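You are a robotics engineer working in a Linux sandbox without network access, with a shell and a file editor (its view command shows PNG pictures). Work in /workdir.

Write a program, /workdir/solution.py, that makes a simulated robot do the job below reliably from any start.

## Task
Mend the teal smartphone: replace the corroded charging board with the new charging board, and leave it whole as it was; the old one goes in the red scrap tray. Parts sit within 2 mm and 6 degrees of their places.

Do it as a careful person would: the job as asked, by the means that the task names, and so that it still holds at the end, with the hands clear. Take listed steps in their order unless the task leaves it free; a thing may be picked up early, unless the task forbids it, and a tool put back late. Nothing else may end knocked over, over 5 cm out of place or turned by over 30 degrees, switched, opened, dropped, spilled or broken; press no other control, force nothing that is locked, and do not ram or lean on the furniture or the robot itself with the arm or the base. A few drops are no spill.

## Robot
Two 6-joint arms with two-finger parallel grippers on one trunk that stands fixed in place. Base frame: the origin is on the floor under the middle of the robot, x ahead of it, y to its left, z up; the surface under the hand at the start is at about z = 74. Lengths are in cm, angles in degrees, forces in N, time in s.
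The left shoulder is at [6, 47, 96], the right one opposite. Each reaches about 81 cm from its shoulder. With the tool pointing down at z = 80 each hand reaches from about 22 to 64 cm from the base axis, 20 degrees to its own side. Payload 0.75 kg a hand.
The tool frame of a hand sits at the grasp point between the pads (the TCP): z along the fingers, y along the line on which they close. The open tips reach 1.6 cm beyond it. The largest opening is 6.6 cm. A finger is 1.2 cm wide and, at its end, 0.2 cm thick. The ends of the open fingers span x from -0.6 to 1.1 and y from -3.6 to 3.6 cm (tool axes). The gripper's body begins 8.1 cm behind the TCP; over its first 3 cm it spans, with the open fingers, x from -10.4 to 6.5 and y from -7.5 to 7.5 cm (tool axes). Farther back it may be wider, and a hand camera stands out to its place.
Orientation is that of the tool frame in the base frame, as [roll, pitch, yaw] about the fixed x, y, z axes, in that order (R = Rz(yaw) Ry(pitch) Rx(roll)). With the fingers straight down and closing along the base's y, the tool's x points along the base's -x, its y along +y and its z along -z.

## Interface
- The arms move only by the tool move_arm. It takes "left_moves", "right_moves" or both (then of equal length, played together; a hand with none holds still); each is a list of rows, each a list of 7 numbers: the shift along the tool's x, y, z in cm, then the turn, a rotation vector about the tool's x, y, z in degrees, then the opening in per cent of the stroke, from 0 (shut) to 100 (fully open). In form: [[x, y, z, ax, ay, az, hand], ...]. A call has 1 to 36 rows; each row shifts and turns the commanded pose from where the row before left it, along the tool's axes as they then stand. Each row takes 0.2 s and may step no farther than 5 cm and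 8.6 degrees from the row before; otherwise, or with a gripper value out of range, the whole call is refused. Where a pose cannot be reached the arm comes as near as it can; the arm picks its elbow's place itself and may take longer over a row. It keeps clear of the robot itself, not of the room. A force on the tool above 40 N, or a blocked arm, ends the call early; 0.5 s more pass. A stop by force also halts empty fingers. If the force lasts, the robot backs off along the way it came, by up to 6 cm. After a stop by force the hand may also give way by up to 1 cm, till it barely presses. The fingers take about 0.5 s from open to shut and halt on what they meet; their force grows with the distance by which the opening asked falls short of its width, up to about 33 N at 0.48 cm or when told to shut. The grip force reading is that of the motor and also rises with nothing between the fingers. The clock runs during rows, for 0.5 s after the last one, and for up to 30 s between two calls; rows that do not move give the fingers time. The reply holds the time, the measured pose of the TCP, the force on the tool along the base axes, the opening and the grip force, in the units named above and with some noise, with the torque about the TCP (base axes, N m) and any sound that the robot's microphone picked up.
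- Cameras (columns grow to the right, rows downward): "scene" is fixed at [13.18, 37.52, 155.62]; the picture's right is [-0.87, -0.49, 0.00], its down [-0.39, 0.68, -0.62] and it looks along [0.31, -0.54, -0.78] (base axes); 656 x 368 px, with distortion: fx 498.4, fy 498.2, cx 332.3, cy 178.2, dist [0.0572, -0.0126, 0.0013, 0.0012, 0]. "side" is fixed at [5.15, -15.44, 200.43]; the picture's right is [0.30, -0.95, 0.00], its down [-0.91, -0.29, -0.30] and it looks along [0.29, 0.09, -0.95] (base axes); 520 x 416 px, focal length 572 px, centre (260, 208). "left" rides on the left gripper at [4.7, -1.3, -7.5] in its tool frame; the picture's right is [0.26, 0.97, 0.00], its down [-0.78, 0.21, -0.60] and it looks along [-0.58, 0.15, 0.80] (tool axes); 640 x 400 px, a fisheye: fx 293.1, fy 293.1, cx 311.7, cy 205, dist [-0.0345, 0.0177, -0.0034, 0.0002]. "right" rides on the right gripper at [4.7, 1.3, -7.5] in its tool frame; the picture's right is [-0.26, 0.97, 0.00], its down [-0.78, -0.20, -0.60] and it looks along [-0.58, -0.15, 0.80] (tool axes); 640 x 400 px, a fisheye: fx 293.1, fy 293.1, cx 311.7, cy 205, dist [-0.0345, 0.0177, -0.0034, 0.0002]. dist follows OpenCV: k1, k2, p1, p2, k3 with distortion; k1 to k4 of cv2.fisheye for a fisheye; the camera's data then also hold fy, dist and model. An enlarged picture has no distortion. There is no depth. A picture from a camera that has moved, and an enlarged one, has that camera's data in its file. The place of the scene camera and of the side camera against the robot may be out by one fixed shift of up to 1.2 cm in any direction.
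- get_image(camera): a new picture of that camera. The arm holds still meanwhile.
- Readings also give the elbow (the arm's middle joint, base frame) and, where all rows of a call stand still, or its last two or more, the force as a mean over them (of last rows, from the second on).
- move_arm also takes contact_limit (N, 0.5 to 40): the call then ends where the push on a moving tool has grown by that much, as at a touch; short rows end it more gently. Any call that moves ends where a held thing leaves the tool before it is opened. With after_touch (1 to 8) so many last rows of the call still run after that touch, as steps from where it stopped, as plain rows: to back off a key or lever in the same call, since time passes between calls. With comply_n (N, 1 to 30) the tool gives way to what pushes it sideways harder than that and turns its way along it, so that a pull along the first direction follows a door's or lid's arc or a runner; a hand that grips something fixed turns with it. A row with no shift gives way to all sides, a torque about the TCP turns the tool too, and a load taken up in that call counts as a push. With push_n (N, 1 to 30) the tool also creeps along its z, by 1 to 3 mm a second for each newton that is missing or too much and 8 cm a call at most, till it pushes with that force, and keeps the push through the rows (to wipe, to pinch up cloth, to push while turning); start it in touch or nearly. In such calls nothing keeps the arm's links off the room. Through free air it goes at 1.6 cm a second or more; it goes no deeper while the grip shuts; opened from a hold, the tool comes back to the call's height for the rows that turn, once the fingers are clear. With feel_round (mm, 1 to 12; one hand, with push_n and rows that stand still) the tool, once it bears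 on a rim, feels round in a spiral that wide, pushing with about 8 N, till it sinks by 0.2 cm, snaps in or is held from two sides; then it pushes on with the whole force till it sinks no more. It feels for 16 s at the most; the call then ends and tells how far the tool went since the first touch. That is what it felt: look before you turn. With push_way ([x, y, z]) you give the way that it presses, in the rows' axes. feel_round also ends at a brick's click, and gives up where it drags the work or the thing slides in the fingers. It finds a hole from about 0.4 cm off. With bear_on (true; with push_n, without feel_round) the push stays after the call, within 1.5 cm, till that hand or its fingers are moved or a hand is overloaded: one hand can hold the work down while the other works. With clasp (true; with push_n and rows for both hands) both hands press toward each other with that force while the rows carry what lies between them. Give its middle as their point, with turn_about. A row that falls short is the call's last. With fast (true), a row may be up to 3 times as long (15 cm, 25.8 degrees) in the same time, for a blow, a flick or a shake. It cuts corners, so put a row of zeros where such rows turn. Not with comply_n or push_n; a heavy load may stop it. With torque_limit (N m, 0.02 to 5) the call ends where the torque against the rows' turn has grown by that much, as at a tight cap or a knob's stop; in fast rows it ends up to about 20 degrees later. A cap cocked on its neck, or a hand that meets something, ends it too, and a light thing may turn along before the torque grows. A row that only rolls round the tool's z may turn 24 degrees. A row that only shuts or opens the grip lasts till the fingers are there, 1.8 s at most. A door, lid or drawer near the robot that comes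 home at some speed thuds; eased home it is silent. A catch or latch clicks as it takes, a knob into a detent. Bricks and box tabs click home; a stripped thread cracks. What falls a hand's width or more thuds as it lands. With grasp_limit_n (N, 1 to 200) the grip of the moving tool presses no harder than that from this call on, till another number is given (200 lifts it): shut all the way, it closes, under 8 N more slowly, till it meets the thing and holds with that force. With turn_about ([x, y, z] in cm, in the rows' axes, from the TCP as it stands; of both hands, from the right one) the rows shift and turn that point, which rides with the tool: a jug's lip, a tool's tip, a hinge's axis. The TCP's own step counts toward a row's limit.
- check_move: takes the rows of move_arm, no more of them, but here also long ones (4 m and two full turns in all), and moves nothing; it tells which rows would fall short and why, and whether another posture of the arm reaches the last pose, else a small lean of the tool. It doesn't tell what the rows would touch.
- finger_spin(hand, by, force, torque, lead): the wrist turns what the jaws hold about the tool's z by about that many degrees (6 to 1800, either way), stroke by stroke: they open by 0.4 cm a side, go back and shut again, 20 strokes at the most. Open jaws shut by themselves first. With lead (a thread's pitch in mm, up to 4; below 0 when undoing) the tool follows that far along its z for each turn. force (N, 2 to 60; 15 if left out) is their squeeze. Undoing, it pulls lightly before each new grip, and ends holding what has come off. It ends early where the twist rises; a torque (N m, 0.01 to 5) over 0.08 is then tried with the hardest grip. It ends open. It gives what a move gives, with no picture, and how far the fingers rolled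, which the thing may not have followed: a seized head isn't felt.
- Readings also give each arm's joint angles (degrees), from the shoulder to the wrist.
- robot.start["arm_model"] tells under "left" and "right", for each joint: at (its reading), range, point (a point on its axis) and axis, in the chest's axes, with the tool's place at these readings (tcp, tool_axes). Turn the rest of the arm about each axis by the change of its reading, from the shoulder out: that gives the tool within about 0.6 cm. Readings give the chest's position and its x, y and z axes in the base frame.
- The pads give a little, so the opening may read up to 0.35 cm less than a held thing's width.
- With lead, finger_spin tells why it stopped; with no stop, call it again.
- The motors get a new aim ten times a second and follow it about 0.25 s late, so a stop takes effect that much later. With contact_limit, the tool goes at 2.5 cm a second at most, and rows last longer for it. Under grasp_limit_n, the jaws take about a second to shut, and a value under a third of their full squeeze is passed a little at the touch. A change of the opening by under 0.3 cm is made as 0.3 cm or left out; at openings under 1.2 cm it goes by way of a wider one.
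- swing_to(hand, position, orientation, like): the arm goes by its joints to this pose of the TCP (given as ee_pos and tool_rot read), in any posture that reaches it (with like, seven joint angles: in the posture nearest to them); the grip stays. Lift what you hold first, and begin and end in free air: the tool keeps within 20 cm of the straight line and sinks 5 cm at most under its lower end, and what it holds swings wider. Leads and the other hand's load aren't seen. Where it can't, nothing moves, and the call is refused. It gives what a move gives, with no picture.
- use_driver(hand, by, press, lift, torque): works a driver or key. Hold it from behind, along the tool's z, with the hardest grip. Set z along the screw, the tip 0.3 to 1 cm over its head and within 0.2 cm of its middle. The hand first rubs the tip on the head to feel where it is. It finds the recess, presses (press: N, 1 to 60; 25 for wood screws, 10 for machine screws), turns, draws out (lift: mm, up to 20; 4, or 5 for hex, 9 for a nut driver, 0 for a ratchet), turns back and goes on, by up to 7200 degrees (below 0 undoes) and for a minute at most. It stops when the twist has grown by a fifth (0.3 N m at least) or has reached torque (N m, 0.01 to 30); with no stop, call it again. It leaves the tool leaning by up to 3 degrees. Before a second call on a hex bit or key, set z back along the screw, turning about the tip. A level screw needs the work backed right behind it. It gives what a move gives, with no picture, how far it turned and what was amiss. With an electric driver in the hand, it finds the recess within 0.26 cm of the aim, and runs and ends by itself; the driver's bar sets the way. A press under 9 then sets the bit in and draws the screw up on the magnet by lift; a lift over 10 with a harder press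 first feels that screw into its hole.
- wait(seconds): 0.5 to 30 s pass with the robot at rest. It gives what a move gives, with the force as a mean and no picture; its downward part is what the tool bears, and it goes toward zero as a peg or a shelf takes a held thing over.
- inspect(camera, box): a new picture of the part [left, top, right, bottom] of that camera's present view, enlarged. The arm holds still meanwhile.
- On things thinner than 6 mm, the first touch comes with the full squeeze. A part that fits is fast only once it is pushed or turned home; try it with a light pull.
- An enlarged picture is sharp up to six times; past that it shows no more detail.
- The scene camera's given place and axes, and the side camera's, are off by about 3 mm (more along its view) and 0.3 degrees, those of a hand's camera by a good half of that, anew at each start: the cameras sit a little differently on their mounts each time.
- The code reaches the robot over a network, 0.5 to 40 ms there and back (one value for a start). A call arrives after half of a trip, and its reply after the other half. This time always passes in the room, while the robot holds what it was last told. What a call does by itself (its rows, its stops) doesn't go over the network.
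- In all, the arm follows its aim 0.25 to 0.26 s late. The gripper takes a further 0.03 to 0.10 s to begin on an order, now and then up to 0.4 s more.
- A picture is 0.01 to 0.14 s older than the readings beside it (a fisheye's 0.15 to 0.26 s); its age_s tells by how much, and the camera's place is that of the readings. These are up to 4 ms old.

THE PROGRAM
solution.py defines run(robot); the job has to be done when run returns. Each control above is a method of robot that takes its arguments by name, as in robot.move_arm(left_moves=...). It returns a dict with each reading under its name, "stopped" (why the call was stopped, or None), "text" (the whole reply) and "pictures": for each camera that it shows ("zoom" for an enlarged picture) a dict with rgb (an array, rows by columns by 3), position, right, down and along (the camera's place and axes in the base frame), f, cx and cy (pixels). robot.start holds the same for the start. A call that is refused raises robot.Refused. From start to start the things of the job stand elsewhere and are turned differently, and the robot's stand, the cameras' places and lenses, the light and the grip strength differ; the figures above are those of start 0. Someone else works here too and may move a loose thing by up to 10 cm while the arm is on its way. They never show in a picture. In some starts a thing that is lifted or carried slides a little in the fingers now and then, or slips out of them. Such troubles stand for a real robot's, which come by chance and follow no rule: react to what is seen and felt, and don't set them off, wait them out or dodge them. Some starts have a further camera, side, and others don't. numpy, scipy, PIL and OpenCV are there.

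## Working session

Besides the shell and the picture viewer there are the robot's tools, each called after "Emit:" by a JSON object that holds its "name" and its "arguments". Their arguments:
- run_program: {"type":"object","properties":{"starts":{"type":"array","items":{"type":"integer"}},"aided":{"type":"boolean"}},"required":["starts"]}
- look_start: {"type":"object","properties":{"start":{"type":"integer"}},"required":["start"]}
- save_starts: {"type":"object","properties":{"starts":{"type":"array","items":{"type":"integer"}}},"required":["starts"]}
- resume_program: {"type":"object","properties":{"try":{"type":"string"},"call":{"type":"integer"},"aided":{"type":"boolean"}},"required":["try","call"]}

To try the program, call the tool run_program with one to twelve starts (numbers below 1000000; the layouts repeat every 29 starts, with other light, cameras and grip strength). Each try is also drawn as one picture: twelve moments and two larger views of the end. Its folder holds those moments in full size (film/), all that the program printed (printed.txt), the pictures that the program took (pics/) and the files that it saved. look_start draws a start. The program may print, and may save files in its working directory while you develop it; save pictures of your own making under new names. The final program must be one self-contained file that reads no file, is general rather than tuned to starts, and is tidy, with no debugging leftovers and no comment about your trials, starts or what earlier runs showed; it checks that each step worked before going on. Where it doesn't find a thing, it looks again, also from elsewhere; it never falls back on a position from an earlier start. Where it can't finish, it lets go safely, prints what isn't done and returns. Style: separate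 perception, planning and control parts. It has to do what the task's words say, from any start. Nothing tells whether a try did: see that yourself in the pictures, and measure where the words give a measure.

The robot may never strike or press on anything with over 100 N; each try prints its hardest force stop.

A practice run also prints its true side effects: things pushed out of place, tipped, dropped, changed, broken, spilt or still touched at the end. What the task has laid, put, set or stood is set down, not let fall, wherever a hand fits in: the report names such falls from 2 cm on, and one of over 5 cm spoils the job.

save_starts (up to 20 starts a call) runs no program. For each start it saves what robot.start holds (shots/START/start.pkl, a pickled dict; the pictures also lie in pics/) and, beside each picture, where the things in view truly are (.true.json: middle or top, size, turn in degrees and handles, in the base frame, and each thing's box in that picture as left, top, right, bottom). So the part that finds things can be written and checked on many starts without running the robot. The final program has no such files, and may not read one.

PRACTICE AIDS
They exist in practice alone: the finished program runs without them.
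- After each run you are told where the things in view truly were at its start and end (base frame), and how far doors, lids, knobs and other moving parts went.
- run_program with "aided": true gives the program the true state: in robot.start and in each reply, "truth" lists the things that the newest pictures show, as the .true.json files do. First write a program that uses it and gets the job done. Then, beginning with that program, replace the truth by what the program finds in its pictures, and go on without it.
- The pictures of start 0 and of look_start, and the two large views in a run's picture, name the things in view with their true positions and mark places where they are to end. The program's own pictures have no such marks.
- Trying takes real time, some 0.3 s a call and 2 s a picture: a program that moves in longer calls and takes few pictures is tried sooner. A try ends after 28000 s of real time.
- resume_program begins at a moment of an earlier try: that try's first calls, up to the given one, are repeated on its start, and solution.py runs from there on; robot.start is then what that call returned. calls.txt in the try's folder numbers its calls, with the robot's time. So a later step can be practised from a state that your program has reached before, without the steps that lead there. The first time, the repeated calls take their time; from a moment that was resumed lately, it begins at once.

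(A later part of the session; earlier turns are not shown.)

```bash
cd /workdir; cat src/a_base.py src/b_solid.py src/c_models.py
```

```text
"""Mend the teal smartphone: swap its corroded charging board for the new one.

The file has four parts: shapes (what things look like), perception (where they are),
control (moving the soft arms) and planning (the steps of the repair and their checks).
Lengths are in cm and angles in degrees.  Poses are 4 x 4 matrices.
"""
import itertools

import cv2
import numpy as np
from scipy.ndimage import maximum_filter1d
from scipy.spatial import ConvexHull, Delaunay
from scipy.spatial.transform import Rotation


class Trouble(Exception):
    """A step could not be done."""


def turn(vector):
    return Rotation.from_rotvec(vector, degrees=True).as_matrix()


def turn_of(matrix):
    return Rotation.from_matrix(matrix).as_rotvec(degrees=True)


def pose(position=(0, 0, 0), rotation=None, yaw=0.0):
    result = np.eye(4)
    result[:3, :3] = turn([0, 0, yaw]) if rotation is None else rotation
    result[:3, 3] = position
    return result


def inverse(p):
    return pose(-p[:3, :3].T @ p[:3, 3], p[:3, :3].T)


def apply(p, points):
    return np.asarray(points, float) @ p[:3, :3].T + p[:3, 3]


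def nudge(step):
    """The pose for a small step: three shifts, then a rotation vector."""
    return pose(step[:3], turn(step[3:]))


def rigid(p):
    """The same pose, rid of the rounding errors that would grow from one correction to the next."""
    return nudge(step_of(p))


def step_of(p):
    return np.r_[p[:3, 3], turn_of(p[:3, :3])]


def yaw_of(p):
    return float(np.degrees(np.arctan2(p[1, 0], p[0, 0])))


def tilt_of(p):
    return float(np.degrees(np.arccos(np.clip(p[2, 2], -1, 1))))


def best_of(entries):
    """Of some (score, thing) pairs the one with the highest score."""
    return max(entries, key=lambda entry: entry[0], default=(0.0, None))


def wrap(angle, period=360.0):
    return (angle + period / 2) % period - period / 2


# ----------------------------------------------------------------------------- shapes

class Solid:
    """A convex solid with the edges by which it can be found.  Glossy sides turn grey when seen at a slant."""

    def __init__(self, corners, colour, edges=(), side=None, gloss=0.0):
        planes = ConvexHull(corners).equations
        self.planes = planes[np.unique(planes.round(5), axis=0, return_index=True)[1]]
        self.corners = np.asarray(corners, float)
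        self.colour = np.array(colour, float)
        self.side = 0.7 * self.colour if side is None else np.array(side, float)
        self.edges, self.gloss = list(edges), gloss


def prism(outline, z0, z1, colour, sharp=True, **options):
    low = np.c_[outline, np.full(len(outline), z0)]
    top = np.c_[outline, np.full(len(outline), z1)]
    rings = [top, low] if z1 - z0 > 0.08 else [top]
    edges = [(ring[i - 1], ring[i]) for ring in rings for i in range(len(ring))]
    return Solid(np.r_[low, top], colour, edges if sharp else (), **options)


def rounded(x0, x1, y0, y1, radius):
    corners = np.array([(x1, y1), (x0, y1), (x0, y0), (x1, y0)], float)
    if not radius:
        return corners
    signs = np.array([(1, 1), (-1, 1), (-1, -1), (1, -1)])
    return np.array([c - radius * s + radius * np.array([np.cos(a), np.sin(a)])
                     for k, (c, s) in enumerate(zip(corners, signs))
                     for a in np.radians(90 * k + np.arange(0, 91, 22.5))])


def box(x0, x1, y0, y1, z0, z1, colour, radius=0.0, **options):
    return prism(rounded(x0, x1, y0, y1, radius), z0, z1, colour, **options)


def wall(length, width, radius, thickness, z0, z1, colour, **options):
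    """A closed wall with rounded corners about the origin, as a list of solids."""
    outer, inner = (rounded(d - length / 2, length / 2 - d, d - width / 2, width / 2 - d, radius - d)
                    for d in (0, thickness))
    pieces = [prism(np.array([outer[i - 1], outer[i], inner[i], inner[i - 1]]), z0, z1, colour, **options)
              for i in range(len(outer))]
    for piece in pieces:
        piece.edges = piece.edges[1::2]
    return pieces


def disc(x, y, radius, z0, z1, colour, **options):
    angles = np.radians(np.arange(0, 360, 18))
    return prism(np.c_[x + radius * np.cos(angles), y + radius * np.sin(angles)], z0, z1, colour, **options)


class Body:
    """A rigid thing made of solids."""

    def __init__(self, solids, spacing=0.1, faint=False):
        self.solids, self.faint = solids, faint
        self.corners = np.concatenate([s.corners for s in solids])
        self.low, self.high = self.corners.min(0), self.corners.max(0)
        self.middle = (self.low + self.high) / 2
        self.middles = np.array([(s.corners.min(0) + s.corners.max(0)) / 2 for s in solids])
        self.radii = np.array([np.linalg.norm(s.corners - m, axis=1).max() for s, m in zip(solids, self.middles)])
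        points, tangents = [np.zeros((0, 3))], [np.zeros((0, 3))]
        for solid in solids:
            for a, b in solid.edges:
                length = np.linalg.norm(b - a)
                count = max(1, int(length / spacing))
                points.append(a + np.outer((np.arange(count) + 0.5) / count, b - a))
                tangents.append(np.tile((b - a) / length, (count, 1)))
        self.points, self.tangents = np.concatenate(points), np.concatenate(tangents)

    def cast(self, origin, rays):
        """How far each unit ray goes till it meets the body, and the colour there."""
        depth, colour = np.full(len(rays), np.inf), np.zeros((len(rays), 3))
        offsets = self.middles - origin
        near = (offsets ** 2).sum(1)[:, None] - (offsets @ rays.T) ** 2 < self.radii[:, None] ** 2
        for solid, candidates in zip(self.solids, near):
            index = np.flatnonzero(candidates)
            if not len(index):
                continue
            rate = rays[index] @ solid.planes[:, :3].T
            reach = -(solid.planes[:, :3] @ origin + solid.planes[:, 3]) / np.where(rate == 0, 1e-12, rate)
            entries = np.where(rate < 0, reach, -np.inf)
            enter, leave = entries.max(1), np.where(rate >= 0, reach, np.inf).min(1)
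            hit = (enter < leave) & (enter > 0) & (enter < depth[index])
            face = entries[hit].argmax(1)
            side = solid.side + solid.gloss * (1 + rate[hit, face, None]) ** 2 * (125 - solid.side)
            depth[index[hit]] = enter[hit]
            colour[index[hit]] = np.where(solid.planes[face, 2:3] > 0.5, solid.colour, side)
        return depth, colour


BENCH, PEDESTAL = -1.4, -0.6
BENCH_GREY = np.array([140.0, 138.0, 135.0])
ORANGE, TEAL, STEEL, BLACK = (175, 82, 28), (35, 100, 100), (150, 150, 150), (25, 25, 25)
DARK, SLATE, BLUE, AMBER, COPPER = (40, 40, 43), (52, 52, 54), (20, 50, 115), (130, 90, 10), (135, 75, 22)
PAD_GREY, STOP_GREY, WHITE, FINGER_GREY = (88, 84, 78), (95, 95, 97), (180, 175, 170), (35, 33, 32)
GOLD, PAD_BLUE, GROOVE, RED = (130, 90, 25), (116, 133, 150), (48, 60, 75), (125, 22, 22)

HOLDER = Body(
    [box(-8.2, 8.2, -4.39, 4.39, -1.4, 0, ORANGE, radius=0.58)]
    + [disc(x, y, 0.29, 0, 0.1, (120, 118, 115)) for x in (-7.42, 7.42) for y in (-3.61, 3.61)]
    + [box(x - 0.6, x + 0.6, y - 0.2, y + 0.2, 0, 0.44, STOP_GREY, side=(45, 45, 45))
       for x in (-4.6, 4.6) for y in (-3.24, 3.24)]
    + [box(x - 0.4, x + 0.4, -1.8, 1.8, 0, 0.44, STOP_GREY, side=(45, 45, 45)) for x in (-6.85, 6.85)])
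COVER = Body([box(-6.3, 6.3, -2.9, 2.9, 0.46, 1.38, TEAL, radius=0.78, side=(40, 70, 70), gloss=1.0),
              disc(4.97, 1.55, 0.7, 1.38, 1.42, BLACK), box(4.67, 5.29, 0.09, 0.5, 1.38, 1.39, WHITE)])
FRAME = Body([box(-6.2, 6.2, -2.8, 2.8, 0, 0.3, (30, 30, 32), radius=0.68, sharp=False)]
             + wall(12.6, 5.8, 0.78, 0.15, 0, 0.5, DARK, side=BLACK)
             + [box(2.25, 5.92, -2.6, 2.6, 0.3, 0.47, BLUE, radius=0.4), box(4.1, 5.61, -2.2, 0.2, 0.47, 0.7, STEEL),
                box(2.4, 3.3, 1.1, 2.3, 0.47, 0.65, BLACK), box(4.3, 5.6, 0.91, 2.19, 0.47, 1.13, BLACK),
                disc(4.97, 1.55, 0.47, 1.13, 1.14, STEEL), disc(4.97, 1.55, 0.36, 1.13, 1.145, BLACK),
                box(-3.7, 1.9, -0.15, 2.2, 0.3, 0.4, PAD_GREY), box(-3.7, 1.9, -2.2, -1.45, 0.3, 0.4, PAD_GREY)])
COIL = Body([box(-2.8, 1.2, -2.5, 2.5, 0.6, 1.15, SLATE), disc(-0.8, 0, 1.845, 1.15, 1.16, COPPER),
             disc(-0.8, 0, 0.8, 1.15, 1.165, SLATE)])
BATTERY = Body([box(-3.7, 1.9, -2.2, 2.2, 0.4, 0.9, WHITE), box(1.45, 1.86, -2.16, 2.16, 0.9, 0.91, BLACK)]
               + [box(x0, x1, -1.5, 1.5, 0.9, 0.901, share * np.array(WHITE), sharp=False)
                  for x0, x1, share in ((-3.17, -2.6, 0.6), (-2.2, -1.4, 0.85), (-1.05, 0.1, 0.8), (0.57, 1.03, 0.55))])
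GUARD = Body([box(-5.85, -4.15, -1.55, 0.45, 0.8, 1.2, (120, 120, 120), side=(110, 110, 110))]
             + [disc(-5, y, 0.12, 1.2, 1.205, BLACK) for y in (-1.25, 0.15)], faint=True)
SPEAKER = Body([box(-5.7, -4.3, 0.8, 2.3, 0.45, 1.14, BLACK),
                box(-5.45, -4.55, 1.05, 2.05, 1.14, 1.15, (120, 120, 120))])
CABLE = Body([box(-4.0, 2.1, -1.4, -0.2, 0.3, 0.38, AMBER)]
             + [solid for x in (-4.55, 2.65) for solid in (box(x - 0.35, x + 0.35, -1.5, -0.1, 0.5, 0.8, AMBER),
                                                           box(x - 0.24, x + 0.24, -1.4, -0.2, 0.78, 0.81, STOP_GREY))]
             + [box(x - 0.15, x + 0.15, -1.4, -0.2, 0.45, 0.55, AMBER, sharp=False) for x in (-4.05, 2.15)])
PAD = Body([box(-7.2, -2.8, -3.8, 3.8, -0.8, -0.6, PAD_BLUE, radius=0.4),
            box(-6.0, -4.0, -1.75, 1.75, -0.6, 0.3, PAD_BLUE)])
MAT = Body([box(-8.4, 8.4, -6.2, 6.2, -1.4, -1.2, PAD_BLUE, radius=0.5),
            box(-7.85, 7.85, -5.6, 5.6, -1.2, -0.35, GROOVE, side=GROOVE, sharp=False)]
           + [box(x - 0.17, x + 0.17, -5.6, 5.6, -0.35, -0.3, PAD_BLUE) for x in np.arange(-11, 12) * 0.7])
TRAY = Body([box(-6.0, 6.0, -4.25, 4.25, -1.4, -1.0, RED, radius=0.7, sharp=False)]
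            + wall(12.5, 9.0, 0.9, 0.3, -1.4, 0.8, RED, side=RED))


def board(colour, shell):
    socket = [(-5.865, -5.725, 0.775, 2.325), (-4.275, -4.135, 0.775, 2.325),
              (-5.725, -4.275, 0.635, 0.775), (-5.725, -4.275, 2.325, 2.465)]
    return Body([box(-5.9, -4.1, -2.5, 2.5, 0.3, 0.45, colour), box(-5.79, -4.52, -2.39, -1.66, 0.45, 0.78, BLACK),
                 box(-5.9, -5.18, -0.44, 0.44, 0.45, 0.74, shell, radius=0.1),
                 box(-4.8, -4.3, -1.4, -0.2, 0.44, 0.46, GOLD)]
                + [box(*piece, 0.45, 0.55, BLACK) for piece in socket])


def finger(sign):
    """One finger in the tool frame, with the gripping edge of its tip at y = 0."""
    blade = np.array([(0.89, 0, 1.6), (0.89, 0.18, 1.6), (-0.1, 0, 1.57), (-0.1, 0.18, 1.57),
                      (1.88, 0.53, -3.4), (1.88, 2.41, -3.4), (-1.88, 0.5, -3.4), (-1.88, 2.41, -3.4)]) * [1, sign, 1]
    edges = [(blade[a], blade[b]) for a, b in ((0, 1), (0, 2), (1, 5), (2, 6), (0, 4))]
    profile = [(1.9 + 1.1 * np.cos(a), -5.3 + 1.1 * np.sin(a)) for a in np.radians(range(0, 360, 30))]
    profile += [(1.9, -3.4), (-1.9, -3.4), (-2.6, -5.5), (-2.6, -8.0), (2.6, -8.0)]
    knuckle = np.array([(x, sign * y, z) for x, z in profile for y in (0.55, 3.0)])
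    return Body([Solid(blade, FINGER_GREY, edges, FINGER_GREY), Solid(knuckle, FINGER_GREY, (), FINGER_GREY)], 0.04)


PHONE_IN_HOLDER = Body(HOLDER.solids + FRAME.solids[:21] + COVER.solids)
OLD_BOARD, NEW_BOARD = board((50, 58, 30), (110, 85, 65)), board(BLUE, STEEL)
FINGERS = {sign: finger(sign) for sign in (-1, 1)}
```

```bash
cd /workdir; cat src/d_vision.py
```

```text
# ----------------------------------------------------------------------------- perception

class View:
    """A picture with its lens.  Points are given in the camera's own frame."""

    def __init__(self, picture):
        self.rgb = picture["rgb"]
        self.height, self.width = self.rgb.shape[:2]
        self.focal = np.array([picture["f"], picture.get("fy", picture["f"])], float)
        self.centre = np.array([picture["cx"], picture["cy"]], float) - 0.5
        self.model, self.dist = picture.get("model"), picture.get("dist")
        axes = np.c_[picture["right"], picture["down"], picture["along"]]
        self.pose = pose(picture["position"], Rotation.from_matrix(axes).as_matrix())
        self.smooth = cv2.GaussianBlur(self.rgb.astype(np.float32), (0, 0), 0.8)

    def bend(self, flat):
        k, r2 = self.dist, (flat ** 2).sum(-1, keepdims=True)
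        x, y = flat[..., :1], flat[..., 1:]
        skew = np.concatenate([2 * k[2] * x * y + k[3] * (r2 + 2 * x * x),
                               k[2] * (r2 + 2 * y * y) + 2 * k[3] * x * y], -1)
        return flat * (1 + r2 * (k[0] + r2 * (k[1] + r2 * k[4]))) + skew

    def stretch(self, angle):
        k, a2 = self.dist, angle ** 2
        return 1 + a2 * (k[0] + a2 * (k[1] + a2 * (k[2] + a2 * k[3])))

    def project(self, points):
        if self.model == "fisheye":
            radius = np.linalg.norm(points[..., :2], axis=-1, keepdims=True) + 1e-12
            angle = np.arctan2(radius, points[..., 2:])
            flat = points[..., :2] / radius * angle * self.stretch(angle)
        else:
            flat = points[..., :2] / np.maximum(points[..., 2:], 1e-3)
            if self.model:
                flat = self.bend(np.clip(flat, -1.5, 1.5))
        return flat * self.focal + self.centre

    def rays(self, pixels):
        flat = (pixels - self.centre) / self.focal
        if self.model == "fisheye":
            angle = radius = np.linalg.norm(flat, axis=-1, keepdims=True) + 1e-12
            for _ in range(5):
                angle = radius / self.stretch(angle)
            return np.concatenate([flat / radius * np.sin(angle), np.cos(angle)], -1)
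        ideal = flat
        for _ in range(5 if self.model else 0):
            ideal = ideal + flat - self.bend(ideal)
        rays = np.concatenate([ideal, np.ones_like(ideal[..., :1])], -1)
        return rays / np.linalg.norm(rays, axis=-1, keepdims=True)

    def holds(self, pixels, margin=3):
        inside = (pixels > margin).all(-1) & (pixels < [self.width - 1 - margin, self.height - 1 - margin]).all(-1)
        if self.model == "fisheye":
            inside &= np.linalg.norm((pixels - self.centre) / self.focal, axis=-1) < 1.0
        return inside

    def sample(self, pixels):
        grid = pixels.astype(np.float32).reshape(len(pixels), -1, 2)
        values = cv2.remap(self.smooth, grid[..., 0], grid[..., 1], cv2.INTER_LINEAR, borderMode=cv2.BORDER_REPLICATE)
        return values.reshape(*pixels.shape[:-1], 3)


def enlarge(robot, camera, lens, points, least):
    """A new, enlarged picture of a square that holds these points, given in the camera's frame, as far as it can."""
    pixels = np.clip(lens.project(points), 0, [lens.width, lens.height])
    half = np.clip(np.ptp(pixels, axis=0).max() / 2 + 8, least / 2, lens.height / 2)
    middle = np.clip((pixels.min(0) + pixels.max(0)) / 2, half, [lens.width - half, lens.height - half])
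    square = [int(v) for v in np.r_[middle - half, middle + half]]
    return View(robot.inspect(camera=camera, box=square)["pictures"]["zoom"])


def cast(scene, rays, ground=BENCH_GREY):
    """Depth, colour and index of the body that each camera ray meets first in a list of (body, pose)."""
    depth, which = np.full(len(rays), np.inf), np.full(len(rays), -1)
    colour = np.tile(np.array(ground, float), (len(rays), 1))
    for index, (body, place) in enumerate(scene):
        back = inverse(place)
        d, c = body.cast(back[:3, 3], rays @ back[:3, :3].T)
        nearer = d < depth
        depth[nearer], colour[nearer], which[nearer] = d[nearer], c[nearer], index
    return depth, colour, which


def tone(colour):
    return np.log(colour + 18.0)


def unshaded(tones, share):
    """Tones with only a share of their brightness left, so that shadows and glare count for less than colour."""
    return tones - (1 - share) * tones.mean(-1, keepdims=True)


class Edges:
    """The visible edge points of some bodies in one view, with the edge strength across each of them."""

    STRIDE = 0.5

    def __init__(self, view, scene, targets, frame, reach, vague=(), faintest=0.55, limit=900):
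        self.view = view
        points = np.concatenate([apply(scene[i][1], scene[i][0].points) for i in targets])
        tangents = np.concatenate([scene[i][0].tangents @ scene[i][1][:3, :3].T for i in targets])
        pixels = view.project(points)
        keep = np.flatnonzero(view.holds(pixels, 5) & (points[:, 2] > 1))
        keep = keep[np.random.default_rng(0).permutation(len(keep))[:10 * limit]]
        keep = keep[in_sight(np.eye(4), scene, points[keep])][:2 * limit]
        points, tangents, pixels = points[keep], tangents[keep], pixels[keep]
        self.index = keep  # DEV
        along = view.project(points + 0.01 * tangents) - pixels
        normals = along[:, ::-1] * [1, -1] / (np.linalg.norm(along, axis=1, keepdims=True) + 1e-12)
        probes = pixels[None] + np.array([-1.3, 1.3, -5.0, 5.0])[:, None, None] * normals[None]
        _, colour, which = cast(scene, view.rays(probes.reshape(-1, 2)))
        colour, which = colour.reshape(4, -1, 3), which.reshape(4, -1)
        distance = np.linalg.norm(points, axis=1)
        contrast = tone(colour[1]) - tone(colour[0])
        keep = np.flatnonzero(~np.isin(which, vague).any(0) & (np.linalg.norm(contrast, axis=1) > faintest))[:limit]
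        self.points = apply(inverse(frame), points[keep])
        self.index = self.index[keep]  # DEV
        self.pixels, self.normals = pixels[keep], normals[keep]
        self.scale = view.focal[0] / np.median(distance[keep]) if len(keep) else 1.0
        self.count = len(keep)
        self.span = int(np.ceil((reach * self.scale + 2) / self.STRIDE))
        if self.count:
            self.measure(contrast[keep])

    def measure(self, contrast):
        steps = np.arange(-self.span - 3, self.span + 4) * self.STRIDE
        sideways = self.normals[:, None, ::-1] * [1, -1]
        line = self.pixels[:, None] + steps[None, :, None] * self.normals[:, None]
        values = sum(self.view.sample(line + k * sideways) for k in (-1.5, 0, 1.5)) / 3
        size = np.linalg.norm(contrast, axis=1)[:, None]
        way = (contrast / size)[:, None]
        change = tone(values[:, 6:]) - tone(values[:, :-6])
        match = (change * way).sum(2)
        stray = np.linalg.norm(change - match[..., None] * way, axis=2)
        self.strength = np.tanh(np.maximum(match - 0.6 * stray, 0) / (0.45 * np.minimum(size, 1.6)))
        self.slope = ((values[:, 5:-1] - values[:, 1:-5]) * np.sign(way)).sum(2)

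    def shifts(self, frame):
        """How far each point has moved across its edge, in pixels, with the bodies at this pose."""
        return ((self.view.project(apply(frame, self.points)) - self.pixels) * self.normals).sum(1)

    def jacobian(self, frame):
        base = self.shifts(frame)
        return base, np.stack([(self.shifts(frame @ nudge(d * 1e-3)) - base) * 1e3 for d in np.eye(6)], 1)

    def nearest(self, shifts, window):
        """For each point the best edge near its present shift: its place in pixels, and its strength."""
        rows = np.arange(self.count)
        steps = np.arange(-self.span, self.span + 1) * self.STRIDE
        weighted = self.strength * np.exp(-0.5 * ((steps - shifts[:, None]) / window) ** 2)
        index = np.clip(weighted.argmax(1), 1, 2 * self.span - 1)
        strength = self.strength[rows, index]
        for _ in range(3):
            around = np.stack([self.slope[rows, index + k] for k in (0, -1, 1)])
            index = np.clip(index + np.array([0, -1, 1])[around.argmax(0)], 1, 2 * self.span - 1)
        a, b, c = (self.slope[rows, index + k] for k in (-1, 0, 1))
        fine = np.clip(0.5 * (a - c) / np.minimum(a - 2 * b + c, -1e-6), -0.6, 0.6)
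        return steps[index] + fine * self.STRIDE, strength


class Fit:
    """The motion that brings some bodies to where a view shows them, and the share of their edges found there."""

    def __init__(self, motion, support=0.0, count=0):
        self.motion, self.support, self.count = motion, support, count


def sweep(edges, frame, reach, twist, depth):
    """The best shift and turn in the frame's own plane, and shift along the line of sight, out of a grid."""
    cell = max(reach / 10, 1.0 / edges.scale)
    line = np.arange(-int(reach / cell), int(reach / cell) + 1) * cell
    grid = np.stack(np.meshgrid(line, line), -1).reshape(-1, 2)
    radius, distance = np.linalg.norm(edges.points[:, :2], axis=1).max(), np.linalg.norm(frame[:3, 3])
    turns = int(min(8, np.radians(twist) * radius / cell + 0.5))
    layers = int(min(2, depth / distance * radius / cell + 0.5))
    rows = np.arange(min(edges.count, 300))
    strength = maximum_filter1d(edges.strength[rows], max(1, int(cell * edges.scale / edges.STRIDE)), axis=1)
    moved = grid @ edges.jacobian(frame)[1][rows, :2].T
    best, best_score = frame, -1.0
    for layer in np.arange(-layers, layers + 1) / max(layers, 1):
        for share in np.arange(-turns, turns + 1) / max(turns, 1):
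            lifted = pose(frame[:3, 3] * layer * depth / distance) @ frame
            shifts = edges.shifts(lifted @ pose(yaw=share * twist))[rows] + moved
            index = np.clip((shifts / edges.STRIDE + edges.span + 0.5).astype(int), 0, 2 * edges.span)
            score = strength[rows, index].sum(1)
            score *= 1 - 0.08 * (grid ** 2).sum(1) / reach ** 2 - 0.04 * share ** 2 - 0.03 * layer ** 2
            if score.max() > best_score:
                best, best_score = lifted @ pose([*grid[score.argmax()], 0], yaw=share * twist), score.max()
    return best


def polish(edges, frame, prior, spread, windows):
    """Robust least squares on the edge distances, with the pose held to its prior by the given spread."""
    stiffness = np.diag(1.0 / np.asarray(spread, float) ** 2)
    for window in windows:
        shifts, jacobian = edges.jacobian(frame)
        places, strength = edges.nearest(shifts, window)
        misses = places - shifts
        weights = strength * np.exp(-0.5 * (misses / window) ** 2) * (strength > 0.2) / (4.0 * window) ** 2
        normal = stiffness + jacobian.T @ (jacobian * weights[:, None])
        pull = jacobian.T @ (weights * misses) - stiffness @ step_of(inverse(prior) @ frame)
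        frame = frame @ nudge(np.linalg.solve(normal, pull))
    return frame, float(np.mean((np.abs(misses) < max(1.5, 0.025 * edges.scale)) & (strength > 0.3)))


def fit(view, movers, others, vague, pivot, spread, reach=0.3, twist=0.0, faintest=0.55, riders=()):
    """Match some bodies to a view.  All bodies come as (body, pose), in the frame in which the view has its pose.

    The others and the vague ones hide what lies behind them, and no edge next to a vague one is used.
    Riders are vague ones that go with the movers.  Edges that should show less contrast than faintest are left out.
    The spread (three shifts, three turns) says how far the movers may be off, along and about the pivot's axes.
    """
    camera = inverse(view.pose)
    prior = frame = camera @ pivot
    still = [(body, camera @ place) for body, place in [*vague, *others]]
    unsure = len(movers) + np.arange(len(riders) + len(vague))
    depth, stages = min(spread[2], reach), []
    while reach > 0.22:
        stages.append((reach, twist, depth))
        reach, twist, depth = reach / 4, twist / 4, depth / 2
    for reach, twist, depth in [*stages, (0.12, 0, 0), (0.04, 0, 0)]:
        scene = [(body, frame @ inverse(pivot) @ place) for body, place in [*movers, *riders]] + still
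        edges = Edges(view, scene, range(len(movers)), frame, 1.6 * reach + 0.05 * twist, unsure, faintest)
        if edges.count < 8:
            return Fit(np.eye(4))
        if reach > 0.22:
            frame = sweep(edges, frame, reach, twist, depth)
        widest = max(1.5, (0.15 if reach > 0.22 else 0.3) * reach * edges.scale)
        frame, support = polish(edges, frame, prior, spread, np.geomspace(widest, max(1.0, widest / 3), 5))
    return Fit(rigid(view.pose @ frame @ inverse(pivot)), support, edges.count)


def from_above(view, height, middle, radius, cell):
    """The tones of a square on a level plane, as a view shows them, and where it shows them."""
    line = np.arange(-int(radius / cell), int(radius / cell) + 1) * cell
    grid = np.stack([*np.meshgrid(middle[0] + line, middle[1] + line), np.full((len(line),) * 2, height)], -1)
    points = apply(inverse(view.pose), grid)
    pixels = view.project(points)
    seen = view.holds(pixels) & (points[..., 2] > 0.4 * np.linalg.norm(points, axis=-1))
    return tone(view.sample(pixels)), seen


def likely_places(view, body, lift, middle, radius, count=4, yaws=None, ground=BENCH_GREY, share=1.0):
    """Level poses, the likeliest first, at which a body raised by lift looks like a patch of the view.

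    The patch takes in a rim in the ground's colour; with no ground given, only the marks on the body count.
    """
    size = body.high[:2] - body.low[:2]
    cell = max(0.1, np.sqrt(size.prod()) / 28)
    rim, ground = (-1, BENCH_GREY) if ground is None else (3, ground)
    x, y = (np.arange(-n, n + 1) * cell for n in (size / 2 / cell + rim).astype(int))
    rays = np.stack([*np.meshgrid(x, y), np.full((len(y), len(x)), -500.0)], -1).reshape(-1, 3)
    rays /= np.linalg.norm(rays, axis=1, keepdims=True)
    colours = cast([(body, pose(-body.middle - [0, 0, 500]))], rays, ground)[1].reshape(len(y), len(x), 3)
    pattern = cv2.GaussianBlur(tone(colours).astype(np.float32), (0, 0), 0.8)
    pattern = unshaded(pattern - pattern.mean((0, 1)), share)
    height = 0.75 * body.high[2] + 0.25 * body.low[2] + lift
    tones, seen = from_above(view, height, middle, 1.42 * radius + size.max() / 2, cell)
    if not seen.any():
        return []
    tones[~seen] = np.median(tones[seen], 0)
    tones = cv2.GaussianBlur(unshaded(tones, share), (0, 0), 0.6)
    centre, found = (len(tones) - 1) / 2, []
    step = 10 if size.max() < 6 else 6
    for yaw in np.arange(0, 360, step) if yaws is None else yaws:
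        turned = cv2.warpAffine(tones, cv2.getRotationMatrix2D((centre, centre), float(yaw), 1), tones.shape[:2],
                                borderMode=cv2.BORDER_REPLICATE)
        spread = (cv2.blur(turned ** 2, (len(x), len(y))) - cv2.blur(turned, (len(x), len(y))) ** 2).sum(2)
        match = sum(cv2.filter2D(turned[..., k], -1, pattern[..., k]) for k in range(3)) / (len(x) * len(y))
        score = 2 * match / (spread + pattern.var((0, 1)).sum())
        for row, column in np.argwhere((score == cv2.dilate(score, np.ones((9, 9)))) & (score > 0.2)):
            offset = turn([0, 0, yaw])[:2, :2] @ (np.array([column, row]) - centre) * cell
            if np.abs(offset).max() < radius:
                found.append((score[row, column], middle[:2] + offset, yaw))
    places = []
    for _, spot, yaw in sorted(found, key=lambda entry: -entry[0]):
        if len(places) < count and all(np.linalg.norm(spot - other) > 0.4 * size.min() or abs(wrap(yaw - turned)) > 50
                                       for other, turned in places):
            places.append((spot, yaw))
    return [pose([*spot, lift], yaw=yaw) @ pose([*-body.middle[:2], 0]) for spot, yaw in places]


def likeness(view, body, place, others=(), vague=(), margin=None):
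    """How well the colours on and round a body agree with a view, beyond what the other bodies explain; 1 at most.

    For a body that is as grey as the bench, the marks on it may count alone.
    """
    if margin is None:
        margins = [max(0.3, 0.2 * (body.high - body.low)[:2].min())] + [-0.12] * body.faint
        return max(likeness(view, body, place, others, vague, margin) for margin in margins)
    x, y = (np.linspace(body.low[k] - margin, body.high[k] + margin, 70) for k in (0, 1))
    camera = inverse(view.pose)
    grid = np.stack([*np.meshgrid(x, y), np.full((70, 70), body.high[2])], -1).reshape(-1, 3)
    pixels = view.project(apply(camera @ place, grid))
    scene, rays = [(b, camera @ p) for b, p in [(body, place), *others, *vague]], view.rays(pixels)
    _, colours, which = cast(scene, rays)
    seen = view.holds(pixels) & (which <= len(others))
    if (seen & (which == 0)).sum() < 400:
        return 0.0
    shown, drawn, bare = tone(view.sample(pixels))[seen], tone(colours[seen]), tone(cast(scene[1:], rays[seen])[1])

    def agreement(tones, share):
        a, b = unshaded(tones - tones.mean(0), share), unshaded(shown - shown.mean(0), share)
        return max(float(2 * (a * b).sum() / ((a ** 2).sum() + (b ** 2).sum())), 0.0)

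    return max((agreement(drawn, share) - agreement(bare, share)) / (1 - 0.7 * agreement(bare, share))
               for share in (0.5, 0.15))


def half_turned(body, place):
    return place @ pose(body.middle, yaw=180) @ pose(-body.middle)


def bare_bench(view, middle, radius, cell):
    """Which cells of a square about the holder this view shows as empty bench top."""
    tones, seen = from_above(view, BENCH, middle, radius, cell)
    tones = cv2.GaussianBlur(tones, (0, 0), 1.0)
    steep = np.sqrt(sum((np.gradient(tones, cell, axis=k) ** 2).sum(2) for k in (0, 1)))
    colourless = np.ptp(tones - np.median(tones[seen], 0), axis=2) < 0.25 if seen.any() else seen
    count, labels = cv2.connectedComponents((seen & colourless & (steep < 0.12)).astype(np.uint8), connectivity=4)
    line = (np.arange(len(tones)) - len(tones) // 2) * cell
    outside = np.maximum(np.abs(line + middle[0])[None] - HOLDER.high[0],
                         np.abs(line + middle[1])[:, None] - HOLDER.high[1])
    ring = (outside > 0) & (outside < 6) & (labels > 0)
    free = np.zeros(seen.shape, bool)
    if ring.sum() * cell ** 2 > 10:
        brightness = tones[ring].sum(1)
        usual = np.median(tones[ring][brightness >= np.median(brightness)], 0)
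        for label in np.flatnonzero(np.bincount(labels.ravel())[1:] * cell ** 2 > 15) + 1:
            difference = np.median(tones[labels == label], 0) - usual
            if np.ptp(difference) < 0.08 and abs(difference.mean()) < 0.3:
                free |= labels == label
    return free


def marks_on_bench(view, scene, middle, radius, cell=0.1):
    """The points of a square of the bench top that a view shows past the scene, and which of them look unlike it."""
    tones, seen = from_above(view, BENCH, middle, radius, cell)
    line = (np.arange(len(tones)) - len(tones) // 2) * cell
    points = np.stack([*np.meshgrid(middle[0] + line, middle[1] + line), np.full(seen.shape, BENCH)], -1)
    seen &= cv2.erode(in_sight(view.pose, scene, points.reshape(-1, 3)).reshape(seen.shape).astype(np.uint8),
                      np.ones((13, 13))) > 0
    if seen.sum() < 100:
        return np.zeros((0, 3)), np.zeros(0, bool)
    difference = tones[seen] - np.percentile(tones[seen], 60, axis=0)
    steep = np.hypot(*np.gradient(cv2.GaussianBlur(tones.mean(2), (0, 0), 1.0), cell))[seen]
    return points[seen], (np.ptp(difference, axis=1) > 0.2) | (steep > 1.7)


def in_sight(camera, scene, points):
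    """Which points no body of the scene hides from a camera at this pose."""
    rays = points - camera[:3, 3]
    distance = np.linalg.norm(rays, axis=1)
    depth = cast([(body, pose(-camera[:3, 3]) @ place) for body, place in scene], rays / distance[:, None])[0]
    return depth > distance - 0.01


def meeting_point(sights):
    """The point nearest to some lines of sight, each given by a camera's position and a point seen from there."""
    ways = [(point - origin) / np.linalg.norm(point - origin) for origin, point in sights]
    across = [np.eye(3) - np.outer(way, way) for way in ways]
    return np.linalg.solve(sum(across), sum(matrix @ point for matrix, (_, point) in zip(across, sights)))


def find_holder(pictures):
    """The holder's pose in the base frame, and the fixed cameras' views in the holder's frame."""
    body, found = PHONE_IN_HOLDER, []
    for name, picture in pictures.items():
        view, fixed, best = View(picture), name not in ("left", "right"), (0.0, None)
        slack = 0.5 if fixed else 3.0
        for place in likely_places(view, body, 75.4, np.array([42.0, 0.0]), 30, count=2):
            result = fit(view, [(body, place)], [], [], place, [1.5, 1.5, 0.6 * slack, slack, slack, 5], 2.0, 5)
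            for option in (result.motion @ place, half_turned(body, result.motion @ place)):
                score = likeness(view, body, option) * result.support
                if score > best[0]:
                    best = score, option
        if best[0] > 0.15:
            found.append((best[0] + 0.5 * fixed, best[1], view if fixed else None))
    if not found:
        raise Trouble("the phone in its holder is not to be seen")
    holder = max(found, key=lambda entry: entry[0])[1]
    views = []
    for _, place, view in found:
        if view and np.linalg.norm((place - holder)[:3, 3]) < 3:
            view.pose = inverse(pose(place[:3, 3], yaw=yaw_of(holder))) @ view.pose
            views.append(view)
    return pose(holder[:3, 3], yaw=yaw_of(holder)), views
```

```bash
cd /workdir; cat src/f_kin.py src/g_arm.py src/h_hand.py
```

```text
# ----------------------------------------------------------------------------- control

class Chain:
    """The kinematics of one arm, in the base frame."""

    LIVE = [0, 1, 3, 4, 5, 6]

    def __init__(self, start, side):
        model = start["arm_model"][side]
        chest = np.array(start["chest position"]).round(1)
        self.zero = np.array(model["at"])[self.LIVE]
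        self.range = np.array(model["range"])[self.LIVE]
        self.points = np.array(model["point"])[self.LIVE] + chest
        self.axes = np.array(model["axis"])[self.LIVE]
        self.axes /= np.linalg.norm(self.axes, axis=1, keepdims=True)
        self.tool = pose(model["tcp"] + chest, Rotation.from_matrix(np.transpose(model["tool_axes"])).as_matrix())
        self.shoulder, self.wrist = self.points[1], apply(inverse(self.tool), self.points[4])

    def forward(self, joints):
        """The tool's pose and its Jacobian, per degree."""
        carried, axes, points = np.eye(4), [], []
        for axis, point, rotation in zip(self.axes, self.points, turn(self.axes * (joints - self.zero)[:, None])):
            axes.append(carried[:3, :3] @ axis)
            points.append(apply(carried, point))
            carried = carried @ pose(point - rotation @ point, rotation)
        tool = carried @ self.tool
        return tool, np.c_[np.radians(np.cross(axes, tool[:3, 3] - np.array(points))), axes].T

    def solve(self, tool, joints):
        for _ in range(80):
            now, jacobian = self.forward(joints)
            step = np.linalg.solve(jacobian.T @ jacobian + 1e-5 * np.eye(6), jacobian.T @ miss(tool, now))
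            joints = joints + step * min(1.0, 15 / (np.abs(step).max() + 1e-12))
            if np.abs(step).max() < 1e-4:
                break
        return joints

    def posture(self, tool):
        """The joint angles for a tool pose, found from the posture at the start."""
        heading = tool[:3, 3] - self.shoulder, self.tool[:3, 3] - self.shoulder
        guess = self.zero.copy()
        guess[0] += wrap(np.degrees(np.arctan2(*heading[0][1::-1]) - np.arctan2(*heading[1][1::-1]))) * self.axes[0, 2]
        guess[5] += yaw_of(tool @ inverse(self.forward(guess)[0])) * np.sign(self.axes[5, 2])
        joints = self.solve(tool, guess)
        joints[5] = self.range[5].mean() + wrap(joints[5] - self.range[5].mean())
        return joints

    def stretch(self, tool):
        """How far the wrist is from the shoulder with the tool at this pose."""
        return np.linalg.norm(apply(tool, self.wrist) - self.shoulder)

    def room(self, tool):
        """How much nearer to the trunk the gripper may still come from this pose."""
        return apply(tool, self.wrist / 2)[0] - 23.6 - min(1.7, 3.4 * abs(tool[0, 1]))


def miss(goal, now):
    """The shift and the turn, along the outer axes, that lead from one pose to another."""
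    return np.r_[goal[:3, 3] - now[:3, 3], turn_of(goal[:3, :3] @ now[:3, :3].T)]


class Arm:
    """One soft arm.  Its joints stick within a band about their aim, so each aim is led by that band."""

    BAND, WIDENING = np.array([0.17, 1.19, 0.3, 0.08, 0.24, 0.12]), np.array([0, 0.012, -0.011, 0, 0, 0])
    SAG, SAGGING = np.array([0, -0.6, 0, 0, 0, 0]), np.array([0, -0.025, 0, 0, 0, 0])
    TOLERANCE = np.array([0.03, 0.03, 0.08, 0.8, 0.8, 0.5])
    RELUCTANCE = np.array([3.0, 2.0, 1.5, 0.4, 0.5, 0.3])

    def __init__(self, robot, side):
        self.robot, self.side, self.chain = robot, side, Chain(robot.start, side)
        self.opening, self.offset, self.snaps = 100.0, np.zeros(6), 0
        self.note(robot.start)
        self.aim = self.tool.copy()

    def note(self, reply):
        """Take over the readings of a reply."""
        side = self.side
        rotation = Rotation.from_euler("xyz", reply[side + "_tool_rot"], degrees=True).as_matrix()
        self.tool = pose(reply[side + "_ee_pos"], rotation)
        self.joints = self.chain.solve(self.tool, np.array(reply[side + "_joint angles"])[Chain.LIVE])
        self.gap, self.force = reply[side + "_finger_gap"], np.array(reply[side + "_force"])
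        self.stopped = reply.get("stopped")
        heard = " ".join(line for line in reply.get("text", "").split("\n") if line.startswith("heard"))
        self.snaps += heard.count("snap") + heard.count("click") - heard.count("pop")

    def send(self, aims, rest=0, **options):
        """Run through these joint aims, one row for each."""
        rows = []
        for joints in aims:
            target = self.chain.forward(joints)[0]
            step = step_of(inverse(self.aim) @ target)
            for left in range(int(max(np.linalg.norm(step[:3]) / 4.5, np.linalg.norm(step[3:]) / 8) + 1), 0, -1):
                step = (step_of(inverse(self.aim) @ target) / left).round(2)
                self.aim = self.aim @ nudge(step)
                rows.append([*map(float, step), self.opening])
        rows += [[0.0] * 6 + [self.opening]] * rest
        for first in range(0, len(rows), 36):
            reply = self.robot.move_arm(**{self.side + "_moves": rows[first:first + 36]}, **options)
            self.note(reply)
            if self.stopped:
                self.aim = self.tool.copy()
                return
            if "out of reach" in reply["text"]:
                self.stopped = "stopped short of a pose out of its reach"
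                self.aim = self.chain.forward(self.joints + self.lead(self.joints, np.sign(aims[-1] - self.joints)))[0]
                return

    def lead(self, joints, way):
        """How far the aims must lie beyond the joints to move them a given way; that grows with the arm's reach."""
        reach = np.linalg.norm((apply(self.chain.forward(joints)[0], self.chain.wrist) - self.chain.shoulder)[:2])
        return self.offset + self.SAG + self.SAGGING * (reach - 44) + (self.BAND + self.WIDENING * (reach - 44)) * way

    def follow(self, path, rest=0, learn=0.5, **options):
        """Move through a list of joint positions."""
        ways = np.tanh(np.diff([self.joints, *path], axis=0) / 0.06)
        self.send([joints + self.lead(joints, way) for joints, way in zip(path, ways)], rest, **options)
        if not self.stopped:
            self.offset = np.clip(self.offset + learn * np.clip(path[-1] - self.joints, -0.8, 0.8), -1.5, 1.5)

    def line(self, goal, pace):
        """Joint positions along the straight way to a tool pose."""
        joints, end = self.joints, self.chain.posture(goal)
        count = int(max(np.linalg.norm(miss(goal, self.tool)[:3]) / pace, np.abs(end - joints)[3:].max() / 7.5) + 1)
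        path = []
        for share in np.arange(1, count + 1) / count:
            between = self.chain.forward(self.joints + share * (end - self.joints))[0]
            between[:3, 3] = self.tool[:3, 3] + share * (goal[:3, 3] - self.tool[:3, 3])
            joints = self.chain.solve(between, joints)
            path.append(joints)
        return path

    def stand_aside(self):
        """Go to a pose high on the arm's own side, out of the way of the other arm and of the cameras."""
        self.opening = 100.0
        self.follow(self.line(pose(self.chain.shoulder * [1, 0.8, 1] + [30, 0, 0], attitude()), 4.0), rest=2)

    def near(self, goal, point):
        """Joints close to the present ones that put a point of the tool where it is at the goal pose."""
        joints = self.joints.copy()
        for _ in range(3):
            tool, jacobian = self.chain.forward(joints)
            jacobian[:3] += np.radians(np.cross(jacobian[3:].T, tool[:3, :3] @ point)).T
            error = miss(goal @ pose(point), tool @ pose(point))
            joints += np.linalg.lstsq(np.r_[jacobian / self.TOLERANCE[:, None], np.diag(self.RELUCTANCE)],
                                      np.r_[error / self.TOLERANCE, self.RELUCTANCE * (self.joints - joints)],
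                                      rcond=None)[0]
        return joints


TIP = pose([0.4, 0, 1.59])
STROKE = 6.6
OPEN_FINGERS = [(FINGERS[sign], pose([0, sign * STROKE / 2, 0])) for sign in (-1, 1)]
SINK, BEAR = np.array([0, 1, 0, 0, 0, 0]), np.array([0, 1, 0.35, 0, 0, 0])


def attitude(yaw=0.0, lean=0.0):
    """Fingers down and closing across the given heading, with their tips leaning toward it."""
    return turn([0, 0, yaw]) @ turn([0, -lean, 0]) @ np.diag([-1.0, 1.0, -1.0])


def raised(place, height):
    return pose([0, 0, height]) @ place


class Hand:
    """An arm with its fingers and its camera.  It is steered by the pose of its finger tips in the holder's frame."""

    def __init__(self, arm, holder):
        self.robot, self.side, self.arm = arm.robot, arm.side, arm
        self.lens = View(arm.robot.start["pictures"][arm.side])
        self.mount, self.base = inverse(arm.chain.tool) @ self.lens.pose, inverse(holder)
        self.shift, self.skew = np.zeros(3), np.eye(3)
        self.oriented, self.clarity, self.squeeze = False, 0.55, 200

    @property
    def tip(self):
        read = self.base @ self.arm.tool @ TIP
        return pose(read[:3, 3] + self.shift, self.skew @ read[:3, :3])

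    @property
    def camera(self):
        return self.tip @ inverse(TIP) @ self.mount

    @property
    def lowest(self):
        """The height of the lower corner of the finger tips."""
        return self.tip[2, 3] - 0.5 * abs(self.tip[2, 0])

    def fingers(self):
        return [(FINGERS[sign], self.tip @ inverse(TIP) @ pose([0, sign * self.arm.gap / 2, 0])) for sign in (-1, 1)]

    def tool_for(self, tip):
        return inverse(self.base) @ pose(tip[:3, 3] - self.shift, self.skew.T @ tip[:3, :3]) @ inverse(TIP)

    def correct(self, motion):
        """Take into account that the fixed things appear moved by this much."""
        true, tip = inverse(motion) @ self.tip, self.tip
        self.shift = self.shift + true[:3, 3] - tip[:3, 3]
        self.skew = turn(turn_of(true[:3, :3] @ tip[:3, :3].T @ self.skew))

    def distance(self, point):
        """How far a point is from the shoulder, on the level."""
        return np.linalg.norm((point - apply(self.base, self.arm.chain.shoulder))[:2])

    def stretch(self, tip):
        """How far the arm has to reach for a pose; infinite if it would meet the trunk or a joint's end."""
        chain, tool = self.arm.chain, self.tool_for(tip)
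        stretch = chain.stretch(tool)
        if stretch > 60 or chain.room(tool) < 0:
            return stretch if stretch > 60 else np.inf
        joints = chain.posture(tool)
        return stretch if ((joints > chain.range[:, 0] + 4) & (joints < chain.range[:, 1] - 4)).all() else np.inf

    def look(self, points=None, least=110):
        """A picture, enlarged so that it holds these points if any are given."""
        self.arm.note(self.robot.wait(seconds=0.5))
        if points is None:
            view = View(self.robot.get_image(camera=self.side)["pictures"][self.side])
        else:
            view = enlarge(self.robot, self.side, self.lens, apply(inverse(self.camera), points), least)
        view.pose = self.camera
        return view

    def calibrate(self):
        """Find how the camera sits on the hand from a picture of the open fingers, if that is the clearest so far."""
        view = self.look(np.concatenate([apply(place, body.corners[:4]) for body, place in self.fingers()]), 280)
        result = fit(view, self.fingers(), [], [], self.tip, [0.4, 0.4, 0.4, 0.2, 0.2, 0.2], reach=0.6)
        log("calibrate", result.support, step_of(inverse(self.tip) @ result.motion @ self.tip)[:3])  # DEV
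        if result.support > self.clarity:
            self.mount, self.clarity = inverse(result.motion @ self.tip @ inverse(TIP)) @ self.camera, result.support

    def check(self):
        if self.arm.stopped:
            raise Trouble(f"the {self.side} arm {self.arm.stopped}")

    def grip(self, opening, squeeze=200):
        self.arm.opening = float(np.clip(100 * opening / STROKE, 0, 100))
        self.arm.send([], rest=2, **({} if squeeze == self.squeeze else {"grasp_limit_n": squeeze}))
        self.squeeze = squeeze

    def go(self, tip, pace=3.0, **options):
        self.arm.follow(self.arm.line(self.tool_for(tip), pace), **options)
        self.check()

    def rise(self, height, pace=1.0, **options):
        self.go(raised(self.tip, height), pace, **{"learn": 0.0, **options})

    def travel(self, tip, floor):
        """Go to a pose in free air, no lower than the floor on the way, and come to rest for a picture."""
        far, pace = np.linalg.norm((tip - self.tip)[:2, 3]) > 1.5, 3.0 if self.arm.opening else 2.0
        if far and self.tip[2, 3] < floor - 0.4:
            self.rise(floor - self.tip[2, 3])
        if far and tip[2, 3] < floor - 0.3:
            self.go(raised(tip, floor - tip[2, 3]), pace)
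            self.go(tip, pace=1.0, rest=1)
        else:
            self.go(tip, pace, rest=2)

    def step(self, tip, point=(0, 0, 0), **options):
        """One small move that puts a point, given in the frame of the tips, where it is at this pose."""
        joints = self.arm.near(self.tool_for(tip), apply(TIP, point))
        self.arm.follow([(joints + self.arm.joints) / 2, joints], **options)
        self.check()

    def touch(self):
        """Sink till something bears the hand.  Only the shoulder is moved, so the tips do not slide once in touch."""
        arm = self.arm
        for _ in range(5):
            joints, level = arm.joints, self.tip[2, 3]
            drop_per_degree = -arm.chain.forward(joints)[1][2] @ SINK
            arm.follow([joints + angle * SINK for angle in (0.33, 0.66, 1.0)], learn=0.0)
            self.check()
            if (arm.joints - joints) @ SINK < 0.4 or level - self.tip[2, 3] < 0.3 * drop_per_degree:
                return
        raise Trouble(f"the {self.side} hand feels nothing under it")

    def slide(self, shift):
        """Move along what the hand rests on, bearing on it with a few newtons."""
        path = self.arm.line(self.tool_for(pose(shift) @ self.tip), 0.5)
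        self.arm.follow([joints + 0.8 * SINK for joints in path], rest=1, learn=0.0)
        self.check()

    def ease(self):
        """Take the weight off what the hand rests on, so that the fingers can slide on it."""
        arm, level = self.arm, self.tip[2, 3]
        for share in (0.4, 0.0):
            arm.send([arm.joints + arm.lead(arm.joints, -share * SINK)], rest=1)
            self.check()
            if self.tip[2, 3] < level + 0.1:
                return
            self.touch()

    def relax(self):
        """Let no joint pull hard, so that the hand neither creeps nor springs while the fingers move."""
        arm = self.arm
        arm.offset[0] = 0.0
        pull = arm.chain.solve(arm.aim, arm.joints) - arm.joints - arm.lead(arm.joints, 0.0)
        arm.send([arm.joints + arm.lead(arm.joints, 0.4 * np.clip(pull / arm.BAND, -1, 1))])
        self.check()

    def bear(self, force):
        """Push ever harder on what the hand rests on, till it snaps or the force is reached."""
        arm, snaps = self.arm, self.arm.snaps
        start = arm.joints + arm.lead(arm.joints, SINK)
        for angle in np.arange(1.5, 6.0, 0.6):
            arm.send([start + angle * BEAR], rest=2)
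            log("bear", angle, self)  # DEV
            if arm.stopped or arm.snaps > snaps or arm.force[2] > force:
                break

    def settle(self, tip, points, across, upright, tries=4):
        """Step toward a pose till the readings put these points within the given distances of their goals."""
        for _ in range(tries):
            self.step(tip, np.mean(points, 0), rest=1)
            errors = apply(self.tip, points) - apply(tip, points)
            if np.linalg.norm(errors[:, :2], axis=1).max() < across and abs(errors[:, 2].mean()) < upright:
                break
```

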